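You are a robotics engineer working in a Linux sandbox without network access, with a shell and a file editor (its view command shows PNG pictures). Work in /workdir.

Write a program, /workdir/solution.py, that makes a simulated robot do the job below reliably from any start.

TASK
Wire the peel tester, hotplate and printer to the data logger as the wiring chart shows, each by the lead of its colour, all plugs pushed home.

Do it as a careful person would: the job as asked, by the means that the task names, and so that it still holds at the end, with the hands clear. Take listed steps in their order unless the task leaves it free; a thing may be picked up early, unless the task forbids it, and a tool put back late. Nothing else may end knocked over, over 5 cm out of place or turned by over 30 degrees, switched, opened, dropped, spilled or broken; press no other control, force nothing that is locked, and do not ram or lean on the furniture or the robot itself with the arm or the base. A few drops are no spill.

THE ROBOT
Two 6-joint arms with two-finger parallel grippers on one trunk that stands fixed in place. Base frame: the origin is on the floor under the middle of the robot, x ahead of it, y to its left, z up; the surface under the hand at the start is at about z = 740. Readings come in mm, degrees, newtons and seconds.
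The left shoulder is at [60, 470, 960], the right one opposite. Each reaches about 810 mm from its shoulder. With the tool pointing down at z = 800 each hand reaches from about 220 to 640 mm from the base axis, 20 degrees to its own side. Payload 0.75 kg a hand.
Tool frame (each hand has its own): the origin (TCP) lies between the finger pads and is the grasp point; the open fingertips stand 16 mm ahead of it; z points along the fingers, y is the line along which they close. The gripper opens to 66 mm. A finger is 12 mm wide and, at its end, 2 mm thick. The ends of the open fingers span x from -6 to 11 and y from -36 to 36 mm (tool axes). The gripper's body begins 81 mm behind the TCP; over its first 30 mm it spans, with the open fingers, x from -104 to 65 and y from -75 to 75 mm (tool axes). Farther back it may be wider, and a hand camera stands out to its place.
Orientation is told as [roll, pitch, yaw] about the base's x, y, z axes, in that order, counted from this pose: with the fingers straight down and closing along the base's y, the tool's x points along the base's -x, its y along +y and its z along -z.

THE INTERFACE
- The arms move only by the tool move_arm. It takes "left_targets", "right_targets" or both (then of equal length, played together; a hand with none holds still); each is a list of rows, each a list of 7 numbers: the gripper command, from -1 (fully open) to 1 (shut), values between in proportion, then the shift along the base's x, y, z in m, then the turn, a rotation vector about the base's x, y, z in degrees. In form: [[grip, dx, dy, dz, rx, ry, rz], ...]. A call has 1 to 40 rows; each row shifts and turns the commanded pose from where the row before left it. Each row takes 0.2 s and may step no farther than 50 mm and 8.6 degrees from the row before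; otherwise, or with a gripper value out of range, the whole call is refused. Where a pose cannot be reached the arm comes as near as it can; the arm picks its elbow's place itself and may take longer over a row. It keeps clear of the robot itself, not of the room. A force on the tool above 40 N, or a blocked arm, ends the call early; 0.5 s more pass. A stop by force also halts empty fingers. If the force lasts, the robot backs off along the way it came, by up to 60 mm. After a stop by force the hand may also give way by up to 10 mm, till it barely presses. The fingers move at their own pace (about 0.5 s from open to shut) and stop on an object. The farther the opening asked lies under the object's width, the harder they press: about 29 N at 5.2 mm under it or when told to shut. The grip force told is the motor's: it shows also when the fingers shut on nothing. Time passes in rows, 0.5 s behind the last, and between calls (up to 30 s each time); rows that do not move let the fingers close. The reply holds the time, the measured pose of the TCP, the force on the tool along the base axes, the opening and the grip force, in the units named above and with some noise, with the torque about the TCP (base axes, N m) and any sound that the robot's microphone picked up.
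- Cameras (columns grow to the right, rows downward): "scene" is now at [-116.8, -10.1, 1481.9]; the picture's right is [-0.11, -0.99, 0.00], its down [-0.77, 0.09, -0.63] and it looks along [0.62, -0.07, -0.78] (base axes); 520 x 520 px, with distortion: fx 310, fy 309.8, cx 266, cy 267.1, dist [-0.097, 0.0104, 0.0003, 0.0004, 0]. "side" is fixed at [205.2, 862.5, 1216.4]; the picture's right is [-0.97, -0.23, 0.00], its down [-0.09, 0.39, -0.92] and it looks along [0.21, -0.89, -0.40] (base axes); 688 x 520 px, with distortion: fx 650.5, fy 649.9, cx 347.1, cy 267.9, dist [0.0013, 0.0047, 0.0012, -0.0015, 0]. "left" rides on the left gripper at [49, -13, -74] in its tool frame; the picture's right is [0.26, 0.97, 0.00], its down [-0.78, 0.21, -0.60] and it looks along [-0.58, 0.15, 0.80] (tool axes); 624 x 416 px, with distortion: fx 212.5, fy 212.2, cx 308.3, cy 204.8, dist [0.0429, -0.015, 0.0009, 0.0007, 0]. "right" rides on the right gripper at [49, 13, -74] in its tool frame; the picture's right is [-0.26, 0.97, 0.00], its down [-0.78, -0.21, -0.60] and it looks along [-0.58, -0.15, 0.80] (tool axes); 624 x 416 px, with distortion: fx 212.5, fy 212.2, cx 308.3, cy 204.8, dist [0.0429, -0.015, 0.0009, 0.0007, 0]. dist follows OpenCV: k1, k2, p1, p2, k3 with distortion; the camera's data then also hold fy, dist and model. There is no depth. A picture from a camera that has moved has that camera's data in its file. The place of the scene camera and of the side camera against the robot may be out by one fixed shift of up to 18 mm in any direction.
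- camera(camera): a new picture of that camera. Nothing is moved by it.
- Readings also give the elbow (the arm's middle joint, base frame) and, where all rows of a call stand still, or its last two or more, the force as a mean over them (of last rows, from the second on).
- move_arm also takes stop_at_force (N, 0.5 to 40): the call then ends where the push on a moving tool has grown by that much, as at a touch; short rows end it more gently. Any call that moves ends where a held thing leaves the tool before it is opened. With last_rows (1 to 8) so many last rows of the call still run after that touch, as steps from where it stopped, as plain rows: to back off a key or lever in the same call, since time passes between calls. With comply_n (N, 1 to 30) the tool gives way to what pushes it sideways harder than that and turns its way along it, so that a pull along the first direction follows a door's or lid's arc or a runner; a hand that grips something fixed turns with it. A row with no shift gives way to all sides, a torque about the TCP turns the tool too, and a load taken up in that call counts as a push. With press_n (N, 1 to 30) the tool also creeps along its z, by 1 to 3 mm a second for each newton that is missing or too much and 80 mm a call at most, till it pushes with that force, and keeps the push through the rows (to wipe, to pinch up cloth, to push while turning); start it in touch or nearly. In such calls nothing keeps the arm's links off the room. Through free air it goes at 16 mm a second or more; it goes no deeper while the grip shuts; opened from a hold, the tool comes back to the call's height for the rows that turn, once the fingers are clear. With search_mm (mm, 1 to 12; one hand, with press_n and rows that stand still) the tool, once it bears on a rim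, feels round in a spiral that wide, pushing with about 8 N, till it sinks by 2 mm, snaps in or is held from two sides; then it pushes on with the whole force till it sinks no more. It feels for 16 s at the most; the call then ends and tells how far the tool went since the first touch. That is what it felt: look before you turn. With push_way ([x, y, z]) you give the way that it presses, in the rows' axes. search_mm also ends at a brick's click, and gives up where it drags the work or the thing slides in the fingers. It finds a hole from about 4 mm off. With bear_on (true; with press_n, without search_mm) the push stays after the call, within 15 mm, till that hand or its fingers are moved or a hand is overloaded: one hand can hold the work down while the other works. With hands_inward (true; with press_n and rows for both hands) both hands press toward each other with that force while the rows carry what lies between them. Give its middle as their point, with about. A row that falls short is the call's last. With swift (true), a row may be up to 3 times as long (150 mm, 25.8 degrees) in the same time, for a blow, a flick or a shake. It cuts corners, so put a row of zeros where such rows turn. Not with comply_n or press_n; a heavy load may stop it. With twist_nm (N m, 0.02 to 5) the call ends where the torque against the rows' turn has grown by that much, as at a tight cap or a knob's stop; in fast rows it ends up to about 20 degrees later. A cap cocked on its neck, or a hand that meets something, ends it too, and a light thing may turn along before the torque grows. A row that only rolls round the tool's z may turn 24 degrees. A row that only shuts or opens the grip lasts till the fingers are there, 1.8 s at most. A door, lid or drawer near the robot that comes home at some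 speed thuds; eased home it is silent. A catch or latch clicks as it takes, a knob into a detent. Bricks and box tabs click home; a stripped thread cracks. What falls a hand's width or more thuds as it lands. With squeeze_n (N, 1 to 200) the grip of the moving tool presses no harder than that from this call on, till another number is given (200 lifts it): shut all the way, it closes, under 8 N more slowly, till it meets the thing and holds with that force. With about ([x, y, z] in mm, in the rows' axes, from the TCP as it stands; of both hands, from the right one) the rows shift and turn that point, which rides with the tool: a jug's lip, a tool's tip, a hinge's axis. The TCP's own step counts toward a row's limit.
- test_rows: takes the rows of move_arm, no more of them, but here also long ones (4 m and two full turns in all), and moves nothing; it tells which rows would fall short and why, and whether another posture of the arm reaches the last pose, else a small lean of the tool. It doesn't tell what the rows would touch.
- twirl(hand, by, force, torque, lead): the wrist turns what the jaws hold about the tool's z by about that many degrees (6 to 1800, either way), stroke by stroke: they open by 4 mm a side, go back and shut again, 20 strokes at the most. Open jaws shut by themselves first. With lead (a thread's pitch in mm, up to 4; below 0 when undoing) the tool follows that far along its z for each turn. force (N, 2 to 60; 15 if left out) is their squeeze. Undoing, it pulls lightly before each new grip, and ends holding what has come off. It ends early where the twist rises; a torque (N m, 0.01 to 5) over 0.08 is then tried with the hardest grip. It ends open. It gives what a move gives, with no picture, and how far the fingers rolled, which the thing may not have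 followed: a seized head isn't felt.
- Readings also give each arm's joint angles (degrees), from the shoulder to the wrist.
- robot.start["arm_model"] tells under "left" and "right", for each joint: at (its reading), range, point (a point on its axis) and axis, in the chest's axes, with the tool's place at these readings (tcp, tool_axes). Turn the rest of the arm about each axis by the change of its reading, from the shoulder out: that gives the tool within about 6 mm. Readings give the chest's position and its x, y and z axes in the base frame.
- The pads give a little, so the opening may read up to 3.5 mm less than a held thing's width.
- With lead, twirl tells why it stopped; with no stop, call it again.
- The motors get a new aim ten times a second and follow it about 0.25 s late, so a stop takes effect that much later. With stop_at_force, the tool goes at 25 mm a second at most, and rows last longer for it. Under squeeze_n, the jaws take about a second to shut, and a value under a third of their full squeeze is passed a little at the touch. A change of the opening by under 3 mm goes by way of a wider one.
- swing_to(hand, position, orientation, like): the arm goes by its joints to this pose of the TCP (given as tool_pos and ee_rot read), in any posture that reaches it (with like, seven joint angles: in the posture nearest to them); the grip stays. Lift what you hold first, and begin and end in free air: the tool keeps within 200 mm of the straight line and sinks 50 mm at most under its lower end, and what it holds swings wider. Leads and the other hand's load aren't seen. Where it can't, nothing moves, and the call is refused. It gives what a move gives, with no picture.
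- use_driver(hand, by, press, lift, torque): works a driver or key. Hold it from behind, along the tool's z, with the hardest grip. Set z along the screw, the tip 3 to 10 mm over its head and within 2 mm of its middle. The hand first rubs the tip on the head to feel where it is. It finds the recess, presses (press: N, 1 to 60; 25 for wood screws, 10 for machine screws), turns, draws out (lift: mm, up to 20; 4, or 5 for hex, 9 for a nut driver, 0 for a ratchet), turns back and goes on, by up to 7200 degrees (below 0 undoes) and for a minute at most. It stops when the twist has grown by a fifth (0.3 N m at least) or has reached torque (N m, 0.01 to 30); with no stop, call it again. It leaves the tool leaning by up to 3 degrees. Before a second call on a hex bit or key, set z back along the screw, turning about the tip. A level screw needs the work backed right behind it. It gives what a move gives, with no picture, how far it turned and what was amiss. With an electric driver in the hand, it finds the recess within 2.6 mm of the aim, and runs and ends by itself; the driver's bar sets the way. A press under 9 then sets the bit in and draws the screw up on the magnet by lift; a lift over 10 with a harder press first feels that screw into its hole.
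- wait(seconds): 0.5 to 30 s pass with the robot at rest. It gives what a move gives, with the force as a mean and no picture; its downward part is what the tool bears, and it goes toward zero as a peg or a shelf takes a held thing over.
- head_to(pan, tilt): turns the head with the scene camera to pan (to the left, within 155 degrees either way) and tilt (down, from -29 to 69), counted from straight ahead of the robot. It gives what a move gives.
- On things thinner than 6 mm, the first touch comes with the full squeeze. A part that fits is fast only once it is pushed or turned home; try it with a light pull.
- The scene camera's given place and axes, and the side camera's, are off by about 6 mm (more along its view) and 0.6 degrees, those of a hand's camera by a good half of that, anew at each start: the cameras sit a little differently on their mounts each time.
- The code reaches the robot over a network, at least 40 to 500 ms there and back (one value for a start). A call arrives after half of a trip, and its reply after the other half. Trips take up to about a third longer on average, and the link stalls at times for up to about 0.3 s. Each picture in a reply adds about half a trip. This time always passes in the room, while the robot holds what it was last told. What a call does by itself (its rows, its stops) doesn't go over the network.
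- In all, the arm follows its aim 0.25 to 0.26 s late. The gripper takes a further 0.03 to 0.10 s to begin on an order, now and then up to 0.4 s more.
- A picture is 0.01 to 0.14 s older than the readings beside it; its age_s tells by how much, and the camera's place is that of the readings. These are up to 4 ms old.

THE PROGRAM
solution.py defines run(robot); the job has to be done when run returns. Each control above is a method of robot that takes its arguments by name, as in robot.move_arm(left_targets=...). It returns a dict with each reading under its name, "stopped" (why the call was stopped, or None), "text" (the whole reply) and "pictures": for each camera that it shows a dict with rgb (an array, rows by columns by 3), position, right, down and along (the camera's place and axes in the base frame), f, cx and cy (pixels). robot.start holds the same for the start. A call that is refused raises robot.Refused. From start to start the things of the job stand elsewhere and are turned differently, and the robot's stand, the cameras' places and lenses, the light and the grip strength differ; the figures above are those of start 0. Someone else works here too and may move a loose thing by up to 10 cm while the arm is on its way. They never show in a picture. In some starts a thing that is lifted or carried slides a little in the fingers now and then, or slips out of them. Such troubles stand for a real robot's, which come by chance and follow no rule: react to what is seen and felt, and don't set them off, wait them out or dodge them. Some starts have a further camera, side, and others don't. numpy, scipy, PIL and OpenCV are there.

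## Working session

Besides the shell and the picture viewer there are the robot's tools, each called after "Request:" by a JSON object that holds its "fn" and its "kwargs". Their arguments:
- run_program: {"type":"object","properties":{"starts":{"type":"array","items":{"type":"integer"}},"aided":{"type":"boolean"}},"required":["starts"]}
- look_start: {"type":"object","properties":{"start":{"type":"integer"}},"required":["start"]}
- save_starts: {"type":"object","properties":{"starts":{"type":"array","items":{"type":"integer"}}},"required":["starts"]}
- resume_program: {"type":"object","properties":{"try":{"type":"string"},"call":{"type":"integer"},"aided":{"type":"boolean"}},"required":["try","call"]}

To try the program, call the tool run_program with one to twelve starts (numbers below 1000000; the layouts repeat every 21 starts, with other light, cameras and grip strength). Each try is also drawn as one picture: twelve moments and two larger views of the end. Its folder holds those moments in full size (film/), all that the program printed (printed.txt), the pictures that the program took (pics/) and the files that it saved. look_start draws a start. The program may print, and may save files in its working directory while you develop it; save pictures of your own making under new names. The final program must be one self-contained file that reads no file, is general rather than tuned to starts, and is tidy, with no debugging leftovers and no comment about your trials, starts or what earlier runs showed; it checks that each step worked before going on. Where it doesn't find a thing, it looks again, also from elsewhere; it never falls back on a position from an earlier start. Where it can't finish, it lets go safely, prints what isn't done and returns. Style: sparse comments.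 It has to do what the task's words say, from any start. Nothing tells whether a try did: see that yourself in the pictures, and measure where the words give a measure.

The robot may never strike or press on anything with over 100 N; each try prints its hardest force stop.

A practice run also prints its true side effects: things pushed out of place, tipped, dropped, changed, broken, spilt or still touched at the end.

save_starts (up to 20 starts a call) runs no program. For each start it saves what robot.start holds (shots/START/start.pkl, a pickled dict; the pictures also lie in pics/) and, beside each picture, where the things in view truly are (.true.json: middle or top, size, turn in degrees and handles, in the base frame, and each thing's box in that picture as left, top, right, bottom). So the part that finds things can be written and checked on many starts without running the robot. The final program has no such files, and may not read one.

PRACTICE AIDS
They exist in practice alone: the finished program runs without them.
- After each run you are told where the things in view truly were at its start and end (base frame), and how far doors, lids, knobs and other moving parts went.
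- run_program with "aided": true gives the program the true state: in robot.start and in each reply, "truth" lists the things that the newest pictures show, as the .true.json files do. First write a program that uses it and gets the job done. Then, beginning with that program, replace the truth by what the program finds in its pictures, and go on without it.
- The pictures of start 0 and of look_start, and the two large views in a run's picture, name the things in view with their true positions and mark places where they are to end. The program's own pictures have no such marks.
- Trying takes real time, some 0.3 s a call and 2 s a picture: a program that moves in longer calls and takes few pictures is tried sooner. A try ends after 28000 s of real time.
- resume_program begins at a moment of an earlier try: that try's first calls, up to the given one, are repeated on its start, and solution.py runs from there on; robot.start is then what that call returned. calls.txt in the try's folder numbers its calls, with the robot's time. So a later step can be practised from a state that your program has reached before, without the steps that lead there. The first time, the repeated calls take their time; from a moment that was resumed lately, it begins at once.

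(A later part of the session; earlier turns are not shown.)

View /workdir/v/a.png

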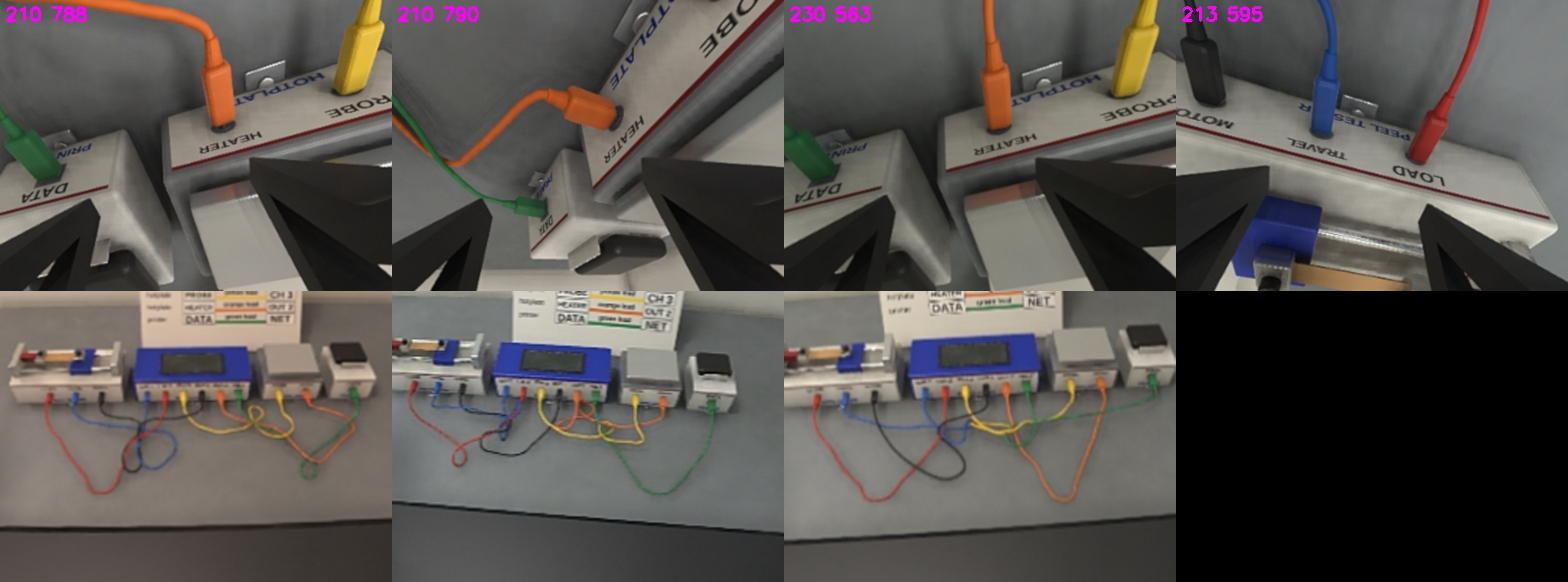

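```bash
cd /workdir && wc -l src/*.py && cat src/p6_job.py
```

```text
   61 src/dev_rec.py
  168 src/p1_geom.py
  191 src/p2_panel.py
  270 src/p3_arm.py
  261 src/p4_plug.py
   55 src/p4z_chart.py
  179 src/p5_rig.py
  705 src/p6_job.py
   12 src/p7_run.py
 1902 total

# ---------------------------------------------------------------- wiring

TILT = 15.
TILTS = (TILT, 22, 29, 36, 43)
# Places, outward and up from a socket's middle, where a plug's tip is set down in turn to sweep inward for the hole.
PECKS = ((0.9, 0.4), (1.2, 1.6), (1.2, -0.8), (2.8, 0.7), (1.5, 2.8), (-1.3, 0.6), (1.5, -2), (3.5, 2), (3.5, -1))
CARRY_HEIGHT = 75.
FINGERTIP = np.array([3.5, 0, 15.5])

# How to take a plug: by which arm, with which pose of the tool in the plug's frame, and to which socket if any.
Way = collections.namedtuple('Way', 'cost arm tool label')


def grasp(tilt=TILT, lean=0., back=False):
    """The tool's pose in the frame of the plug that it is to grasp."""
    turned = Pose(UP * 0.16 * abs(lean), turn([-lean, 0, 0]) @ turn([0, 0, 180 * back]))
    return turned @ tool_pose([-3.4, 0, 4.5 * np.sin(np.radians(tilt)) - 5.4], 0, tilt) @ Pose(-FINGERTIP)


def seat(socket, kind, gap=0., roll=0.):
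    """A plug's frame on the socket's axis, that far from home."""
    return socket @ Pose([-SHAPES[kind][0][0] - gap, 0, 0], turn([roll, 0, 0]))


def width(kind):
    return 2 * SHAPES[kind][0][1] * (1.35 if kind in EDGED.values() else 1)


def above_table(pose, opening, gap):
    """The pose, raised if need be to keep the hand that far over the table."""
    return pose.shifted(UP * max(0, TABLE + gap - (pose @ hand_points(round(opening)))[:, 2].min()))


class Lead:
    def __init__(self, colour, logger_socket, device_socket):
        self.colour, self.labels = colour, [logger_socket, device_socket]
        self.kind = SOCKETS[logger_socket][2]
        self.mishaps, self.laid, self.seen = [], [], []
        self.hauls = self.topples = 0

    def failures(self, frame):
        """How often a grasp has failed at this place."""
        return sum(norm(frame.p - p) < 12 for p in self.mishaps)

    def laid_near(self, frame):
        return any(norm(frame.p - spot.p) < 35 for spot in self.laid)


class Job(Rig):
    def __init__(self, robot):
        super().__init__(robot)
        self.plugged, self.fittings = set(), {}

    def empty(self, lead):
        return [label for label in lead.labels if label not in self.plugged]

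    def mark(self, label, plugged):
        self.fittings.clear()
        self.plugged.discard(label)
        self.obstacles.pop(label, None)
        if plugged:
            self.plugged.add(label)
            self.obstacles[label] = (self.socket(label), [(-40, 0, -8, 8, -8, 8)])

    def nearer(self, point):
        return sorted(self.arms.values(), key=lambda arm: norm(arm.chain.points[0] - point))

    # ---- looking

    def coloured(self, view, colour, but=None):
        """A copy of the view with this colour's signal, and with the plugs in the sockets left out."""
        view = copy.copy(view)
        rgb = balanced(view, self.row)
        view.signal, view.linear = tint(rgb, colour)
        view.shine = rgb.min(2) if colour == 'black' else np.ones_like(view.signal)
        view.doubt = 1.33 if colour == 'black' else 1.  # shadows blur a black outline
        view.free = view.free.copy()
        for label in self.plugged - {but}:
            kind = SOCKETS[label][2]
            view.hide(seat(self.socket(label), kind) @ np.concatenate(plug_parts(kind)), 1)
        return view

    def lead_signals(self, view):
        """For each colour, how surely each pixel shows it."""
        rgb = balanced(view, self.row)
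        return np.dstack([np.clip(3 * tint(rgb, c)[0] - (2 if c == 'black' else 0.9), 0, 1) for c in COLOURS])

    def hints(self, lead, count):
        return spot_plugs(self.coloured(self.scene, lead.colour), self.row, count)

    def places(self, lead):
        """Places all over the table, first those where the head sees most of the lead."""
        view, grid = self.coloured(self.scene, lead.colour), table_grid(self.row, 2, 6)
        thin = cv2.morphologyEx(view.at(view.project(grid), view.signal), cv2.MORPH_TOPHAT, np.ones((11, 11), np.uint8))
        thin[-20:] = 0
        amount = cv2.GaussianBlur(thin * (thin > 0.3), (0, 0), 20)
        cells = sorted(itertools.product((30, 80, 130), range(65, 556, 70)), key=lambda cell: -amount[cell])
        return [Pose(grid[cell], self.row.R) for cell in cells]

    def peek(self, frame, across, tilts=(32, 20, 45, 5)):
        """A near view of this place, from beside the heading across if it can be."""
        yaws = sorted(range(-150, 151, 25), key=lambda yaw: abs(yaw) / 300 + (abs(yaw) > 75) + abs(np.cos(np.radians(yaw - across))))
        poses = ((arm, self.aim(arm, frame.p, distance, yaw, tilt))
                 for distance, arm, yaw, tilt in itertools.product((145, 180, 215), self.nearer(frame.p), yaws, tilts))
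        for arm, pose in itertools.islice((way for way in poses if way[0].reach(way[1], 66, 10) is not None), 3):
            view = self.visit(arm, pose, low=65)
            if view:
                return view

    def search(self, lead, looks, sights):
        """Looks at these places, and again at what shows beside them, until a plug of the lead shows well.
        Adds the views and plugs to sights, and tells whether one is fair."""
        best, done = 0, []
        while looks and len(done) < 32 and best < (0.8 if len(done) < 3 else 0.66):
            (frame, across), *looks = looks
            done.append(frame.p)
            view = self.peek(frame, across)
            plugs = loose_plugs(self.coloured(view, lead.colour), self.row, lead.kind) if view else []
            note('plugs', frame.p.round(), [(p.frame.p.round(1), turn_of(p.frame.R).round(), round(p.share, 2)) for p in plugs])  #dbg
            for plug in plugs:
                plug.share -= 0.12 * lead.failures(plug.frame) * (plug.share < 0.85)
                sights.append((view, plug))
                best = max(best, plug.share)
            if plugs and plugs[0].share > 0.25 and all(norm(plugs[0].frame.p - p) > 25 for p in done):
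                looks.insert(0, (plugs[0].frame, heading(plugs[0].frame.R[:, 0])))
        return best > 0.6

    def find_plugs(self, lead):
        """A view with loose plugs of the lead. Looks where the head sees some, then over the table's edge, then all over."""
        self.overview()
        hints = sorted((frame for _, frame in self.hints(lead, 8)), key=lead.laid_near, reverse=True)
        hints[1:1] = lead.laid + lead.seen
        hints = [hint for i, hint in enumerate(hints) if all(norm(hint.p - other.p) > 35 for other in hints[:i])][:4]
        sights = []
        if not self.search(lead, [(hint, heading(hint.R[:, 0]) + angle) for angle in (0, 65) for hint in hints], sights):
            if self.haul(lead):
                return self.find_plugs(lead)
            self.search(lead, [(place, 90) for place in self.places(lead)], sights)
        if not sights:
            return None, []

        def merit(sight):
            again = sum(norm(plug.frame.p - sight[1].frame.p) < 8 for _, plug in sights if plug.share > 0.15)
            return sight[1].share + 0.05 * min(again, 4)

        view, top = max(sights, key=merit)
        return view, [plug for seen, plug in sights if seen is view and plug.share > min(0.7, top.share - 0.05)]

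    # ---- choosing a grasp

    def fitting(self, arm, label, tool, spare=0.):
        """Cost and roll at which the arm, holding a plug by this grasp, best gets it into the socket."""
        kind, options = SOCKETS[label][2], []
        for roll in (0,) if kind == 'net' else range(0, -36 * arm.side, -7 * arm.side):
            home = seat(self.socket(label), kind, -1, roll)
            # The wrist gives under the push, which brings the hand nearer to the instrument.
            bent = home @ Pose(R=turn([0, 6, 0])) @ tool
            q = arm.reach(home @ tool, 24, 1 + spare)
            if q is not None and q[2] > 45 + spare and clearance(bent @ hand_points(14), self.obstacles) > 1 + spare:
                options.append((abs(roll) / 15 + max(0, 72 - q[2]) / 4, roll))
        return min(options, default=(np.inf, None))

    def usual_fitting(self, arm, label, tilt):
        if (arm.hand, label, tilt) not in self.fittings:
            cost, roll = self.fitting(arm, label, grasp(tilt), 3)
            self.fittings[arm.hand, label, tilt] = (cost + abs(tilt - TILT) / 7, roll)
        return self.fittings[arm.hand, label, tilt]

    @staticmethod
    def can_grasp(arm, pose, margin=2.5):
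        return all(arm.reach(*way) is not None for way in (
            (above_table(pose, 16, 0), 16, min(margin, 1.5)), (above_table(pose, 26, 1), 26, margin),
            (pose.shifted(35 * UP), 30, margin + 1.5)))

    def direct_way(self, frame, labels, leans=(0, 6, 12, 18, 24)):
        """The cheapest way by which a plug lying there goes straight into one of the sockets."""
        ways = [(self.usual_fitting(arm, label, tilt)[0] + lean / 6 + 6 * labels.index(label), arm, tilt, sign * lean, label)
                for arm in self.arms.values() for label in labels for tilt in TILTS
                for lean in leans for sign in ((1, -1) if lean else (1,))]
        for cost, arm, tilt, lean, label in sorted(ways, key=lambda way: way[0]):
            if cost < 12 and self.can_grasp(arm, frame @ grasp(tilt, lean)):
                return Way(cost, arm, grasp(tilt, lean), label)

    def any_way(self, frame, tilts=(TILT, 3, 27)):
        for lean, back, tilt in itertools.product((0, 8, -8, 16, -16, 25, -25, 33, -33), (0, 1), tilts):
            for arm in self.nearer(frame.p):
                if self.can_grasp(arm, frame @ grasp(tilt, lean, back)):
                    return Way(12 + abs(lean) / 4, arm, grasp(tilt, lean, back), None)

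    def best_way(self, plug, labels):
        frame = self.settled(plug).frame
        return self.direct_way(frame, [label for label in labels if label not in self.plugged]) or self.any_way(frame)

    def sockets_for(self, plug, plugs, lead):
        """The lead's sockets, first the one for this plug. Two plugs side by side keep their sides, or the lead loops."""
        for other in plugs:
            beside = plug.frame.inv() @ other.frame
            if other is not plug and beside.R[0, 0] > 0.6 and norm(beside.p) < 90:
                return sorted(lead.labels, key=lambda label: self.socket(label).p[1] * beside.p[1])
        return lead.labels

    def choose(self, view, plugs, lead):
        """The plugs, the one to go for first, each with its sockets and the way to take it if there is one."""
        clutter, choices = self.lead_signals(view).max(2), []
        for plug in plugs:
            labels = self.sockets_for(plug, plugs, lead)
            way = self.best_way(plug, labels)
            cost = (way.cost if way else 30) + 6 * lead.failures(plug.frame) - 8 * lead.laid_near(plug.frame)
            cost += 4 * sum(self.finger_room(view, clutter, plug, side)[0] for side in (1, -1))
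            # A plug next to the instruments or the table's edge is harder to get once the other end has moved.
            choices.append((cost - abs((self.row.inv() @ plug.frame.p)[0] + 190) / 8, plug, labels, way))
        return [choice[1:] for choice in sorted(choices, key=lambda choice: choice[0])[:2]]

    @staticmethod
    def settled(plug):
        """Takes the plug to lie flat on the table, as far as the views agree with that."""
        flat = lying(plug.frame, plug.kind)
        off, spread = np.abs(plug.frame.nudge_to(flat)), np.sqrt(np.diag(plug.cover))
        fits = off < np.maximum(2 * spread, [0, 0, 2, 10, 3, 0])
        return plug.drawn_to(flat, np.where(fits, [1e3, 1e3, 0.8 if fits[3:5].all() else 1e3, 1, 0.7, 1e3], 1e3))

    @staticmethod
    def finger_room(view, clutter, plug, side):
        """How cluttered the best place for a finger on that side is, and its gap from the plug."""
        view = copy.copy(view)
        view.free = view.free.copy()
        view.hide(plug.frame @ np.concatenate(plug_parts(plug.kind)[:2]), 2)
        costs = []
        for gap in (7, 5, 3.5, 2, 0.5):
            place = lattice(range(-9, 4, 3), side * (width(plug.kind) / 2 + gap + np.array([0, 1.5, 3])), (0,))
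            uv = view.project(plug.frame @ place)
            seen = view.at(uv, view.free) > 0.99
            costs.append((np.mean(np.where(seen, view.at(uv, clutter), 0.3)) + 0.015 * abs(gap - 7), gap))
        return min(costs)

    def crossing(self, views, frames, plug, colour):
        """For each frame, how much lead, in cubic mm, may run through the air where the fingers would come down."""
        column = lattice(range(-12, 5, 2), range(-14, 15, 2), range(8, 40, 2))
        points = np.array([lying(frame, 'jack') @ column for frame in frames])
        shown = np.ones(points.shape[:2] + (len(COLOURS),))
        for view in views:
            own = copy.copy(view)
            own.free = np.ones_like(view.free)
            for part in plug_parts(plug.kind):
                own.hide(plug.frame @ part, 3)
            for frame in frames[1:]:
                own.hide(frame @ lattice((-12, 8), (-4, 4), (-6, 0)), 3)
            signals, uv = self.lead_signals(view) * view.free[..., None], view.project(points)
            signals[..., list(COLOURS).index(colour)] *= own.free
            shown = np.minimum(shown, np.stack([view.at(uv, signal) for signal in cv2.split(signals)], -1))
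        return 8 * np.sum(shown.max(2) > 0.5, 1)

    # ---- handling

    def hover(self, arm, pose, colour):
        """Brings the half open hand over pose and looks."""
        self.take(arm)
        arm.asked_opening = 30.
        self.travel(arm, pose.shifted(35 * UP), low=CARRY_HEIGHT, rest=2)
        return self.coloured(arm.look(), colour)

    def come_down(self, arm, goal, narrow):
        """Lowers the fingers around what lies at goal. They narrow before the last millimetres if they lean."""
        clear = above_table(goal, arm.asked_opening, 0.5)
        arm.go(clear.shifted(11 * UP), step=12)
        for enough in (2, 3.5, 6):
            miss = arm.line_up(clear, -UP, 11)
            if norm(miss) < enough or arm.blocked:
                break
        note('down', miss, arm.asked_opening, (clear.p - goal.p)[2], arm.force)  #dbg
        if norm(miss) > 6:
            raise Trouble('something is in the way of the fingers')
        if norm(clear.p - goal.p) > 0.7:
            arm.open(narrow)
            arm.go(above_table(goal, narrow, 0.), margin=-5)

    def pick(self, plug, way, lead, first_view):
        """Grasps the plug after a look from above. Gives the way used, or None if the fingers cannot get at it."""
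        for _ in range(2):
            view = self.hover(way.arm, self.settled(plug).frame @ way.tool, lead.colour)
            seen = plug.loosened([1, 1, 1, 0.3, 0.3, 0.3]).fitted(view, start=match_plug(view, [plug.frame], plug.kind, 12))
< truncated lines 294-426 >
...beside = self.lead_signals(view).max(2), lattice(range(-9, 4, 3), (-12, -9, -6, 6, 9, 12), (-3,))
        costs += [k + 30 * view.at(view.project(frame @ beside), clutter).mean() + 6 * lead.failures(frame)
                  for k, frame in enumerate(frames)]
        note('drag', np.round(costs))  #dbg
        for k in np.argsort(costs):
            frame, way = frames[k], self.any_way(frames[k], (3, TILT))
            if way:
                break
        else:
            raise Trouble('the %s lead is out of reach' % lead.colour)
        arm, tool, wary = way.arm, way.tool, sum(map(lead.failures, frames)) < 5
        lead.mishaps.append(frame.p)
        view = self.hover(arm, frame @ tool, lead.colour)
        sides = np.arange(-14, 15.)
        signal = view.at(view.project(frame @ lattice(range(-8, 1, 2), sides, (-2,))), view.signal)
        ridge = np.convolve(signal.reshape(-1, len(sides)).mean(0), np.ones(5) / 5, 'same') - np.abs(sides) / 50
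        arm.asked_opening = 20.
        self.come_down(arm, frame @ Pose([0, sides[ridge.argmax()], 0]) @ tool, 10)
        arm.open(0)
        note('  pinch', k, sides[ridge.argmax()], arm.opening)  #dbg
        if arm.opening < 1.5 or (wary and arm.opening > (4.2 if k else 7)):
            raise Trouble('the fingers did not get the %s lead alone' % lead.colour)
        return arm, frame, 20 + 8 * k

    def drag(self, plug, lead, view):
        """Draws out by its lead a plug that cannot be grasped where it lies, and lays it on a clear spot."""
        arm, frame, length = self.pinch(plug, lead, view)
        pose = arm.pose
        inward = -np.sign((self.row.inv() @ pose.p)[0] + 170) * self.row.R[:, 0]
        for shift in (-40 * frame.R[:, 0], 30 * inward, 0):
            out = [pose.shifted(shift + height * UP) for height in (5, 45)]
            if arm.plan(out, 10, 2):
                break
        arm.go(*out, step=10, margin=-5, rest=0)
        self.put_down(arm, pose.inv() @ frame @ Pose([min(length, 45), 0, 0]), lead)

    def overhang(self, lead):
        """Where the head sees the lead run over the table's front edge, if it does."""
        view, front = self.coloured(self.scene, lead.colour), max(-305, FRONT + 6 - self.row.p[0])
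        band = self.row @ lattice(front + np.arange(0, 21, 4), range(-560, 561, 2), (TABLE + 2 - self.row.p[2],))
        signal = view.at(view.project(band), view.signal).reshape(6, -1)
        ridge = cv2.morphologyEx(signal, cv2.MORPH_TOPHAT, np.ones((1, 25), np.uint8))
        score = cv2.dilate(ridge, np.ones((1, 15), np.uint8)).min(0) + ridge[3] / 10
        note('  overhang', score.max(), band.reshape(6, -1, 3)[3, score.argmax()])  #dbg
        if score.max() > 0.25:
            return lying(Pose(band.reshape(6, -1, 3)[3, score.argmax()], self.row.R), lead.kind)

    def haul(self, lead):
        """Draws the lead back where it runs over the table's edge. Tells whether it did."""
        place = lead.hauls < 5 and self.overhang(lead)
        view = place and self.peek(place, 0)
        start = view and best_strand(self.coloured(view, lead.colour), [
            place.nudged([0, y, 0, 0, 0, yaw]) for y in range(-20, 21, 2) for yaw in range(110, 251, 10)])
        if not start:
            return False
        lead.hauls += 1
        arm, frame, _ = self.pinch(Plug(lead.kind, start @ Pose([20, 0, 0]), np.ones(6)), lead, view)
        pose = arm.pose
        for aside in np.array([170, -170, 110, -110, 0]) * arm.side:
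            shift = self.row.R @ [max(40, -170 - (self.row.inv() @ frame.p)[0]), aside, 0]
            end = level(frame.p + shift, heading(-shift)) @ frame.inv() @ pose
            way = [pose.shifted(shift / 8 + 50 * UP), end.shifted(70 * UP), end.shifted(8 * UP)]
            if arm.plan(way, 15, 2):
                break
        note('haul', frame.p, shift)  #dbg
        arm.go(*way, step=15, margin=-5)
        self.release(arm)
        return True

    # ---- plugging in

    def sight_socket(self, arm, label, colour):
        """Looks past the held plug. Notes a slip in the fingers, and gives the socket's frame as seen from here."""
        view = arm.look()
        self.check_hold(arm)
        before = arm.held
        after = before.loosened([2.5, 0.2, 2, 0.3, 3, 0.2]).fitted(self.in_hand(arm, view, colour), (14, 9, 5, 3, 2))
        ends = np.array(SHAPES[before.kind][0]) * [[1, 0, 1], [-1, 0, -1]]
        moved = np.diff([view.project(view.tool @ plug.frame @ ends)[:, 1] for plug in (before, after)], axis=0)[0]
        note('  slip?', moved, before.frame.nudge_to(after.frame)[::2], after.share)  #dbg
        if after.share > np.clip(before.share, 0.25, 0.45) and np.abs(moved).max() > 3:
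            arm.held = after
        for part in plug_parts(arm.held.kind):
            view.hide(view.tool @ arm.held.frame @ part, 2)
        self.sight(view, (4, 2), (3, 3, 3, 1, 1, 1))
        name = SOCKETS[label][0]
        lever = self.frames[name].inv() @ self.socket(label)
        frame = track_panel(view, self.panels[name], self.frames[name], (4, 2), (1, 1, 1, 0.1, 0.1, 0.1))[0]
        note('  socket', self.socket(label).nudge_to(frame @ lever)[:3])  #dbg
        return frame @ lever

    def insert(self, arm, label, lead):
        kind, length = lead.kind, 2 * SHAPES[lead.kind][1][0]
        socket, way = self.socket(label), self.socket(label).R[:, 0]
        rolls = (self.fitting(arm, label, arm.held.frame.inv(), spare)[1] for spare in (1.5, 0))
        roll = next((roll for roll in rolls if roll is not None), None)
        if roll is None:
            raise Trouble('%s is out of reach' % label)

        def before(gap, up=0.):
            return seat(socket, kind, length + gap, roll).shifted(up * UP) @ arm.held.frame.inv()

        def tip():
            return socket.inv() @ arm.pose @ arm.held.frame @ [SHAPES[kind][0][0] + length, 0, 0]

        self.travel(arm, before(22, 28), step=25, low=CARRY_HEIGHT, rest=2)
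        for count, (outward, up) in enumerate(PECKS):
            if count % 3 == 0:
                if count:
                    arm.go(before(15), before(22, 28), step=12, margin=-5, rest=2)
                socket = self.sight_socket(arm, label, lead.colour)
                checkpoint(self, 'insert ' + label)  #dbg
                arm.go(before(15, 14), before(15), step=10, margin=-2)
            arm.line_up(before(9.5), way)
            for depth in (-7, -5, -3):
                arm.creep(socket.R @ (([depth, outward * arm.side, up] - tip()) * [1, 0.8, 0.8]))
            start = tip()  #dbg
            snapped = arm.shove(way, 28, 2.6 - tip()[0], -0.6 * arm.side * socket.R[:, 1])
            note('  push', arm.hand, label, count, snapped, start, tip(), roll, arm.q[2], arm.opening)  #dbg
            self.check_hold(arm)
            if snapped:
                self.mark(label, True)
                return self.release(arm)
            depth = tip()[0]
            arm.go(arm.pose.shifted(-(max(depth, 0) + 10) * way), step=6, margin=-20, rest=0)
            if depth > 5 and count > 0:
                break
        raise Trouble('the %s plug did not go into %s' % (lead.colour, label))

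    def recover(self, lead):
        """Frees the hands after a step that failed."""
        for arm in self.arms.values():
            try:
                if arm.held and self.empty(lead):
                    self.check_hold(arm)
                    arm.go(arm.pose.shifted(-15 * self.row.R[:, 0]), step=8, margin=-20, rest=0)
                    self.put_down(arm, arm.held.frame, lead)
            except Trouble:
                pass
            try:
                if arm.asked_opening < 30 or arm.stopped:
                    self.release(arm)
            except Trouble:
                pass

    def deliver(self, plug, way, lead):
        """Plugs the grasped plug in, or lays it where it can be taken better."""
        arm, opening = way.arm, way.arm.opening
        arm.go(arm.pose.shifted(40 * UP), step=15, margin=-5, rest=0)
        self.check_hold(arm)
        if lead.kind == 'net' and min(opening, arm.opening) < 13.7:
            # A twist in its lead stands a flat plug on edge; it topples when the lead lies in another curve.
            note('tip', arm.opening)  #dbg
            lead.mishaps.append(plug.frame.p)
            lead.topples += 1
            self.put_down(arm, arm.held.frame, lead, curl=(-120, 0, 120)[lead.topples % 3])
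        elif way.label and (arm.held.frame.inv() @ FINGERTIP)[2] < 1.2:
            self.insert(arm, way.label, lead)
        else:
            self.put_down(arm, arm.held.frame, lead)

    def wire(self, lead, attempts=10):
        for _ in range(attempts):
            if not self.empty(lead):
                return
            checkpoint(self, '%s %s' % (lead.colour, self.empty(lead)))  #dbg
            plug = None
            try:
                view, plugs = self.find_plugs(lead)
                if not plugs:
                    return
                choices = self.choose(view, plugs, lead)
                lead.laid, lead.seen = [], [choice[0].frame for choice in choices]
                for plug, lead.labels, way in choices:
                    note('way', way and way.arm.hand, way and way.label, plug.frame.p, way and turn_of(way.tool.R @ TOOL_DOWN).round())  #dbg
                    way = way and lead.failures(plug.frame) in (0, 1, 3, 5, 8) and self.pick(plug, way, lead, view)
                    if way:
                        lead.seen.remove(plug.frame)
                        self.deliver(plug, way, lead)
                        break
                else:
                    plug, lead.labels, _ = choices[0]
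                    self.drag(plug, lead, view)
            except Trouble as trouble:
                note('TROUBLE', str(trouble)[:110])  #dbg
                if plug:
                    lead.mishaps.append(plug.frame.p)
                self.recover(lead)

    def order(self, leads):
        """The order in which wired leads least cover loose plugs, and the middle where plugs change hands."""
        self.overview()
        to_row = self.row.inv()
        plugs = {lead: [to_row @ frame.p for _, frame in self.hints(lead, 2)] for lead in leads}
        spans = {lead: sorted((to_row @ self.socket(label).p)[1] for label in lead.labels) for lead in leads}

        def hindrance(first, later):
            low, high = spans[first]
            middle = max(0, min(high, 100) - max(low, -100)) / 200
            cost = 0
            for x, y, _ in plugs[later]:
                covered = np.clip((45 - max(low - y, y - high) + min(x + 80, 0) / 4) / 30, 0, 1)
                far_sockets = sum(y * end < 0 and abs(end) > 80 for end in spans[later])
                cost += covered * np.interp(x, (-130, -60), (1, 2.5)) + middle * far_sockets / 2 + x / 2000
            return cost

        costs = {pair: hindrance(*pair) for pair in itertools.permutations(leads, 2)}
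        return min(itertools.permutations(leads), key=lambda order: sum(map(costs.get, itertools.combinations(order, 2))))

    # ---- checking

    def gap(self, label, colour):
        """How far from home the socket's plug shows: infinite if the socket is bare, None if that cannot be seen."""
        name, u, kind = SOCKETS[label]
        for across in (90, 45, 135):
            view = self.peek(seat(self.socket(label), kind), across, (15, 30))
            if view is None:
                continue
            self.sight(view, (4, 2), (3, 3, 3, 1, 1, 1))
            home, shown = seat(self.socket(label), kind), self.coloured(view, colour, label)
            plug = Plug(kind, home, [4, 0.7, 0.7, 15, 1, 1]).fitted(shown, (9, 5, 3, 2))
            bare = len(match_patches(view, self.panels[name], self.frames[name], 3, [(u, 0, 10, 10)])[0])
            note('  gap', label, bare, filling(shown, plug), plug.share, home.nudge_to(plug.frame))  #dbg
            if filling(shown, plug) > 0.6 and plug.share > 0.3 and not bare:
                return -home.nudge_to(plug.frame)[0]
            if filling(shown, plug) < 0.4 and bare:
                return np.inf

    def reseat(self, label):
        """Feels for the socket's plug and presses it home. Tells whether it was loose or gone."""
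        socket, kind = self.socket(label), SOCKETS[label][2]
        self.mark(label, False)
        (_, roll), arm, tilt = min(((self.usual_fitting(arm, label, tilt), arm, tilt) for arm in self.arms.values()
                                    for tilt in TILTS), key=lambda way: way[0][0])
        there = True
        try:
            if roll is None:
                raise Trouble('%s is out of reach' % label)
            goal = seat(socket, kind, 2, roll) @ grasp(tilt).shifted(-UP)
            self.take(arm)
            arm.asked_opening = 24.
            self.travel(arm, goal.shifted(-40 * goal.R[:, 2]), low=CARRY_HEIGHT)
            arm.go(goal, step=12, margin=-2)
            arm.open(0)
            there = abs(arm.opening - width(kind)) < 3.5
            if there:
                arm.brace(socket.R[:, 0])
            loose = not there or arm.shove(socket.R[:, 0], 22)
            note('  reseat', label, arm.opening, loose)  #dbg
            self.release(arm)
            return loose
        finally:
            self.mark(label, there)

    def check_plugs(self, leads):
        """Looks at every socket. Feels the doubtful ones until each plug that was heard to pop out is accounted for."""
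        ends = {label: lead for lead in leads for label in lead.labels if label in self.plugged}
        gaps = {label: self.gap(label, ends[label].colour) for label in sorted(ends, key=lambda label: self.socket(label).p[1])}
        loose = sum(arm.pops for arm in self.arms.values())
        for arm in self.arms.values():
            arm.pops = 0
        for gap, label in sorted(((1.5 if gap is None else gap, label) for label, gap in gaps.items()), reverse=True):
            try:
                if gap == np.inf:
                    self.mark(label, False)
                    loose -= 1
                elif loose > 0:
                    loose -= self.reseat(label)
            except Trouble as trouble:
                note('TROUBLE', label, str(trouble)[:110])  #dbg
                self.recover(ends[label])

    def wire_all(self, leads):
        note('order', [lead.colour for lead in leads])  #dbg
        for _ in range(4):
            for lead in leads:
                self.wire(lead)
            checkpoint(self, 'check')  #dbg
            self.check_plugs(leads)
            note('missing', [label for label in SOCKETS if label not in self.plugged])  #dbg
            if not any(map(self.empty, leads)):
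                break

    def withdraw(self):
        """Lets go and takes the hands clear."""
        for arm in self.arms.values():
            with contextlib.suppress(Trouble):
                if arm.held or arm.opening < 18:
                    self.release(arm)
            with contextlib.suppress(Trouble):
                self.park(arm)
```

```bash
cd /workdir && cat src/p5_rig.py
```

```text
# ---------------------------------------------------------------- the rig

class Rig:
    def __init__(self, robot):
        self.robot = robot
        self.frames = {}
        self.obstacles = {'room': (Pose(), ROOM)}
        self.scene_error = Pose()
        self.arms = {hand: Arm(robot, hand, self.obstacles) for hand in HANDS}
        self.panels = {name: Panel(name) for name in PANELS}
        self.calibration = Calibration(self.arms.values(), self.frames)

    def park(self, arm):
        aside = tool_pose([320, 490 * arm.side, TABLE + 220])
        if norm(arm.pose.p - aside.p) > 40:
            self.travel(arm, aside, low=130)

    def route(self, arm, goal, step=40., low=0.):
        """Poses on a way to goal: straight if that is clear, else higher up or nearer to the middle of the arm's room."""
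        here = arm.pose

        def beside(end, height, inward):
            way = np.array([350, 200 * arm.side, end.p[2]]) - end.p
            return end.shifted(way * min(1, inward / (norm(way) + 1)) + max(0, TABLE + height - end.p[2]) * UP)

        for margin, height, inward in itertools.product((20, 6), (low, low + 45, 120, 170, 0), (0, 40, 90, 160)):
            ends = [beside(end, height, inward) for end in (here, goal)]
            goals = [p for p, q in zip(ends, (here, goal)) if norm(p.p - q.p) > 1] + [goal]
            if arm.plan(goals, step, margin) is not None:
                return goals

    def travel(self, arm, goal, step=40., low=0., rest=0):
        for _ in range(2):
            goals = self.route(arm, goal, step, low)
            if goals is None:
                raise Trouble('the %s arm has no way there' % arm.hand)
            arm.go(*goals, step=step, rest=rest)
            if norm(arm.pose.p - goal.p) < 25:
                return
        raise Trouble('the %s arm did not get there' % arm.hand)

    def take(self, arm):
        """Gets the other arm out of this one's way."""
        for other in self.arms.values():
            if other is not arm:
                self.park(other)

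    def overview(self):
        for arm in self.arms.values():
            self.park(arm)
        self.scene = View(self.robot.camera(camera='scene')['pictures']['scene'], np.inf)
        self.scene.pose = self.scene_error.inv() @ self.scene.pose
        for arm in self.arms.values():
            self.scene.hide(arm.pose @ hand_points(66))

    def register_scene(self):
        """Corrects the head camera's place by where it sees the panels."""
        self.overview()
        view, eye = self.scene, Pose(self.scene.pose.p)
        found = [(frame, *search_panel(view, self.panels[name], frame, 40, (0,), (0,), (0,)))
                 for name, frame in self.frames.items()]
        pairs = np.array([(frame.p, seen.p) for frame, score, seen in found if score > 0.5])
        if len(pairs) > 2:
            moved = fit_points(view, eye, pairs[:, 0] - eye.p, view.project(pairs[:, 1]), [9] * 3 + [0.3] * 3)[0]
            self.scene_error = moved @ eye.inv()

    @property
    def row(self):
        return self.frames[LOGGER]

    def socket(self, label):
        name, u, _ = SOCKETS[label]
        return self.frames[name] @ Pose([0, -u, 0])

    def sight(self, view, reaches=(6, 2), spread=(6, 6, 6, 2, 2, 2)):
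        """Feeds the known panels in this view to the calibration."""
        total = 0
        for name, frame in list(self.frames.items()):
            frame, information, count = track_panel(view, self.panels[name], frame, reaches, spread)
            if count >= 4:
                note('  sight', name, count, self.frames[name].nudge_to(frame))  #dbg
                self.calibration.add(view, name, frame, information)
                total += count
        if total:
            self.calibrate(view)
        return total

    def discover(self, view, name, guess, *search):
        panel = self.panels[name]
        score, frame = search_panel(view, panel, guess, *search)
        if score < 0.5:
            return False
        frame, information, count = track_panel(view, panel, frame, (8, 4, 2), [20, 20, 20, 6, 6, 6])
        note('  discover', name, score, count, len(panel.patches), frame.p, turn_of(frame.R))  #dbg
        if count < 0.7 * len(panel.patches):
            return False
        self.calibration.add(view, name, frame, information)
        self.calibrate(view)
        return True

    def calibrate(self, view):
        self.calibration.solve()
        self.obstacles.update({name: (frame, CASINGS[name]) for name, frame in self.frames.items()})
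        view.arm.place(view)

    def aim(self, arm, target, distance, yaw, tilt, lean=0.):
        """The tool's pose from which target shows beside the fingers, at that distance from the camera."""
        R = tool_pose(target, yaw, tilt, lean).R
        return Pose(target - R @ (arm.mount.p + distance * np.array([-0.2, -0.05 * arm.side, 0.98])), R)

    def visit(self, arm, pose, low=0.):
        """A view from that pose, if the arm gets there."""
        if arm.reach(pose, 66, 10) is not None:
            with contextlib.suppress(Trouble):
                self.take(arm)
                arm.asked_opening = 66.
                self.travel(arm, pose, low=low, rest=2)
                return arm.look()

    def find_logger(self, arm):
        for x, y, yaw in ((370, 60, 0), (430, 60, 0), (370, 150, 10), (370, 0, -15), (310, 60, 0), (400, -60, 0)):
            view = self.visit(arm, tool_pose([x, y * arm.side, TABLE + 150], yaw * arm.side, 55))
            if view is None:
                continue
            if LOGGER in self.frames:
                guess, depths, yaws = self.row, (-15, 0, 15), (-5, 0, 5)
            else:
                guess, depths, yaws = level([x, 0, TABLE + SOCKET_HEIGHT], 0), np.arange(40, 250, 16), range(-15, 16, 6)
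            if self.discover(view, LOGGER, guess, 160, depths, (-5, 0, 5), yaws):
                return
        raise Trouble('the data logger was not found')

    def survey(self, arm, shift):
        """Finds the instruments on this arm's side and calibrates the arm on them."""
        self.find_logger(arm)
        side = arm.side
        for along, distance, yaw, tilt, lean in ((20, 170, -10, 58, 0), (60, 170, 15, 45, 20), (60, 190, -30, 38, -10),
                                                 (190, 180, 10, 55, 0), (290, 180, 18, 55, 0), (380, 180, 27, 55, 0),
                                                 (300, 200, 35, 40, 0), (330, 200, -25, 35, 0)):
            place = self.row @ Pose([0, (along + shift) * side, 0])
            view = self.visit(arm, self.aim(arm, place.p, distance, heading(place.R[:, 0]) + yaw * side, tilt, lean * side))
            note('survey', arm.hand, along, view is not None)  #dbg
            if view is None:
                continue
            self.sight(view, (10, 4, 2), (10, 10, 10, 4, 4, 4))
            for name in PANELS:
                if name not in self.frames and along > 150:
                    self.discover(view, name, place, 110, (-28, -14, 0, 14, 28), (0,), (-6, 0, 6))

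    def find_instruments(self):
        self.overview()
        for shift in (0, 45, -45):
            for arm in self.arms.values():
                self.survey(arm, shift)
            if len(self.frames) == len(PANELS):
                return self.register_scene()
        raise Trouble('not all of the instruments were found')

    def chart_views(self, chart):
        self.overview()
        yield self.scene
        for tilt, distance, across in ((50, 330, -50), (40, 280, -100), (58, 380, 0), (45, 260, 30)):
            for arm in self.arms.values():
                yield self.visit(arm, self.aim(arm, chart @ [0, across, 0], distance, -8 * arm.side, tilt))

    def read_wiring(self):
        """Reads the chart behind the logger from ever more places until it is clear. Gives colour and sockets by lead."""
        chart = self.row @ Pose([255, 0, 130], turn([0, 30, 0]))
        same_kind = [[SOCKETS[a][2] == SOCKETS[b][2] for b in LOGGER_SOCKETS] for a in DEVICE_SOCKETS]
        readings = []
        for view in filter(None, self.chart_views(chart)):
            readings.append(read_chart(view, chart))
            sockets, colours = np.sum(readings, axis=0)
            (sockets, socket_margin), (colours, colour_margin) = best_match(sockets + same_kind), best_match(colours)
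            note('wiring', sockets, socket_margin, colours, colour_margin)  #dbg
            if socket_margin > 0.09 and colour_margin > 1:
                return [(list(COLOURS)[c], LOGGER_SOCKETS[s], d) for c, s, d in zip(colours, sockets, DEVICE_SOCKETS)]
        raise Trouble('the wiring chart could not be read')
```

```bash
cd /workdir && sed -n 288,430p src/p6_job.py
```

```text
            elif plug.share < 0.7:
                return None
            if self.can_grasp(way.arm, self.settled(plug).frame @ way.tool, 0.8):
                break
            way = self.best_way(plug, lead.labels)
            if way is None:
                return None
        else:
            self.hover(way.arm, self.settled(plug).frame @ way.tool, lead.colour)
        plug = self.settled(plug)
        crossing = self.crossing([first_view, view], [plug.frame], plug, lead.colour)[0]
        clutter = self.lead_signals(view).max(2)
        costs, (left, right) = zip(*(self.finger_room(view, clutter, plug, side) for side in (1, -1)))
        note('  room', crossing, np.array(costs), left, right)  #dbg
        if (crossing > 120 or max(costs) > 0.52) and lead.failures(plug.frame) < 2:
            return None
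        way.arm.asked_opening = width(plug.kind) + left + right
        self.come_down(way.arm, plug.frame @ Pose([0, (left - right) / 2, 0]) @ way.tool,
                       width(plug.kind) + 3 + abs(left - right))
        self.close(way.arm, plug, lead.colour, max(costs) < 0.2)
        return way

    def close(self, arm, plug, colour, alone):
        """Shuts the fingers on the plug, which they centre and square, and measures how it sits between them."""
        arm.open(0)
        kind, edged = plug.kind, alone and plug.kind in EDGED and arm.opening > width(plug.kind) + 1.5
        if edged:
            kind = EDGED[kind]
            plug = plug.drawn_to(lying(plug.frame, kind).shifted(2.5 * UP), [1e3, 1e3, 0.7, 1e3, 1e3, 1e3])
            note('  edged', arm.opening)  #dbg
        elif arm.opening > width(kind) + 1.5:
            note('  wide', arm.opening)  #dbg
            # A lead that lies beside the plug is caught too, unless the fingertips pass over it.
            arm.open(arm.opening + 5)
            arm.line_up(arm.pose.shifted(2.5 * UP), UP, 2.5)
            arm.open(0)
        held = plug.seen_from(arm.pose)
        ahead = held.frame.R[:, 0] * [1, 0, 1] / norm(held.frame.R[::2, 0])
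        across = np.array([0, np.sign(held.frame.R[1, 1]), 0])
        centred = Pose(held.frame.p * [1, 0, 1], np.array([ahead, across, np.cross(ahead, across)]).T)
        cover = held.cover * np.outer(*[[1, 0, 1, 0, 1, 0]] * 2)
        spread = [0.5, 1, 1.5, 10, 2, 0.7] if edged else [0.3, 1, 0.3, 1.5, 0.7, 0.7]
        arm.held = Plug(kind, centred, cover).loosened(spread)
        self.check_hold(arm)
        view = self.in_hand(arm, arm.look(), colour)
        seen = arm.held.fitted(view, (4, 2, 2))
        note('hold', arm.opening, seen.frame.p, arm.held.frame.nudge_to(seen.frame), seen.share, filling(view, seen))  #dbg
        if seen.share > 0.37:
            arm.held = seen
        elif filling(view, arm.held) < 0.3:
            arm.held = None
            raise Trouble('the fingers have no %s plug' % colour)

    @staticmethod
    def check_hold(arm):
        if not 8.5 < arm.opening < width(arm.held.kind) + 2.5:
            arm.held = None
            raise Trouble('the fingers are %.1f mm apart, not on a plug' % arm.opening)
        for kind, edged in EDGED.items():
            if arm.held.kind == edged and arm.opening < width(kind) + 0.5:
                arm.held.kind = kind

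    def in_hand(self, arm, view, colour):
        """The view in the tool's axes, for a plug of that colour between the fingers."""
        view = self.coloured(view, colour)
        if colour != 'black':
            view.free[:] = 1
        view.pose = arm.mount
        return view

    def release(self, arm):
        arm.held = None
        arm.open(arm.opening + 11)
        back = arm.pose.shifted(-25 * arm.pose.R[:, 2])
        arm.go(back, back.shifted(25 * UP), step=13, margin=-20, rest=0)

    def clear_spots(self, arm, frame, lead, curl):
        """Places for the held plug with the tool's poses there: clear, near its socket and with the lead trailing."""
        plug, label = arm.pose @ frame, self.empty(lead)[0]
        wanted = plug.p if any(self.usual_fitting(arm, label, tilt)[0] < 7 for tilt in TILTS) else self.socket(label).p
        tied = [self.socket(label) @ [-60, 0, 0] for label in lead.labels if label in self.plugged]
        shaped = curl is not None
        length, weight = (280 if curl else 400, 6) if shaped else (200, 1)
        root = tied[0] if tied and shaped else plug @ [-length, 0, 0]
        grid = table_grid(self.row, 2, 5)
        crowd = cv2.GaussianBlur(strands(self.scene, self.row, grid), (0, 0), 7)
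        spots = []
        for point, crowded in zip(grid[38:112:10, 60:-60:10].reshape(-1, 3), crowd[38:112:10, 60:-60:10].ravel()):
            if (norm((point - arm.chain.points[0])[:2]) < 680 and all(norm(point - p) < max(length + 20, 350) for p in tied)
                    and point[0] > FRONT + 65 and all(norm(point - p) > 30 for p in lead.mishaps)):
                cost = 12 * crowded + abs(point[1] - wanted[1]) / 120 + abs((self.row.inv() @ point)[0] + 180) / 250
                for yaw in range(-135, 136, 45):
                    bend = max(0, length - norm(point - root)) + abs(wrap(yaw - heading(point - root) - (curl or 0)))
                    spots.append((cost + (abs(yaw) + abs(yaw - heading(plug.R[:, 0]))) / 150 + weight * bend / 120, point, yaw))
        for _, point, yaw in sorted(spots, key=lambda spot: spot[0]):
            spot = lying(level(point, yaw), lead.kind)
            goal = above_table(spot @ frame.inv(), arm.opening + 11, 1.5).shifted((8 if shaped else 1) * UP)
            if self.can_grasp(arm, goal) and abs(arm.reach(goal, 16, 1.5)[5] - arm.q[5]) < 200:
                yield spot, goal

    def put_down(self, arm, frame, lead, curl=None):
        """Lays the plug, which has that frame in the tool's axes, where it can best be taken to its socket from.
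        With curl, the lead is laid out and its end bent by that angle."""
        chosen = None
        for spot, goal in itertools.islice(self.clear_spots(arm, frame, lead, curl), 150):
            chosen = chosen or (spot, goal)
            if self.direct_way(spot, self.empty(lead)[:1], (0,)):
                chosen = spot, goal
                break
        if chosen is None:
            raise Trouble('there is no room to put the plug down')
        spot, goal = chosen
        note('put down', spot.p, heading(spot.R[:, 0]), curl)  #dbg
        self.travel(arm, goal.shifted(50 * UP), step=25, low=CARRY_HEIGHT)
        arm.go(goal, step=10, margin=-5)
        self.release(arm)
        lead.laid = [spot]

    def pinch(self, plug, lead, view):
        """Grips the lead at a clear place behind the plug. Gives the arm, the lead's frame there and how far back that is."""
        frames = trace_lead(self.coloured(view, lead.colour), plug.frame @ Pose([-20, 0, 0]))
        second = self.peek(frames[:5][-1], heading(view.pose.R[:, 2]), (5, 20))
        costs = self.crossing([view, second] if second else [view], frames, plug, lead.colour) / 50
        if second:
            # Where the lead arches, the second view shows none at the place on the table.
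            second, strip = self.coloured(second, lead.colour), lattice(range(-8, 1, 2), range(-3, 4, 2), (-3,))
            costs += [15 * (second.at(second.project(frame @ strip), second.signal).mean() < 0.2) for frame in frames]
        clutter, beside = self.lead_signals(view).max(2), lattice(range(-9, 4, 3), (-12, -9, -6, 6, 9, 12), (-3,))
        costs += [k + 30 * view.at(view.project(frame @ beside), clutter).mean() + 6 * lead.failures(frame)
                  for k, frame in enumerate(frames)]
        note('drag', np.round(costs))  #dbg
        for k in np.argsort(costs):
            frame, way = frames[k], self.any_way(frames[k], (3, TILT))
            if way:
                break
        else:
            raise Trouble('the %s lead is out of reach' % lead.colour)
        arm, tool, wary = way.arm, way.tool, sum(map(lead.failures, frames)) < 5
        lead.mishaps.append(frame.p)
        view = self.hover(arm, frame @ tool, lead.colour)
        sides = np.arange(-14, 15.)
        signal = view.at(view.project(frame @ lattice(range(-8, 1, 2), sides, (-2,))), view.signal)
        ridge = np.convolve(signal.reshape(-1, len(sides)).mean(0), np.ones(5) / 5, 'same') - np.abs(sides) / 50
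```

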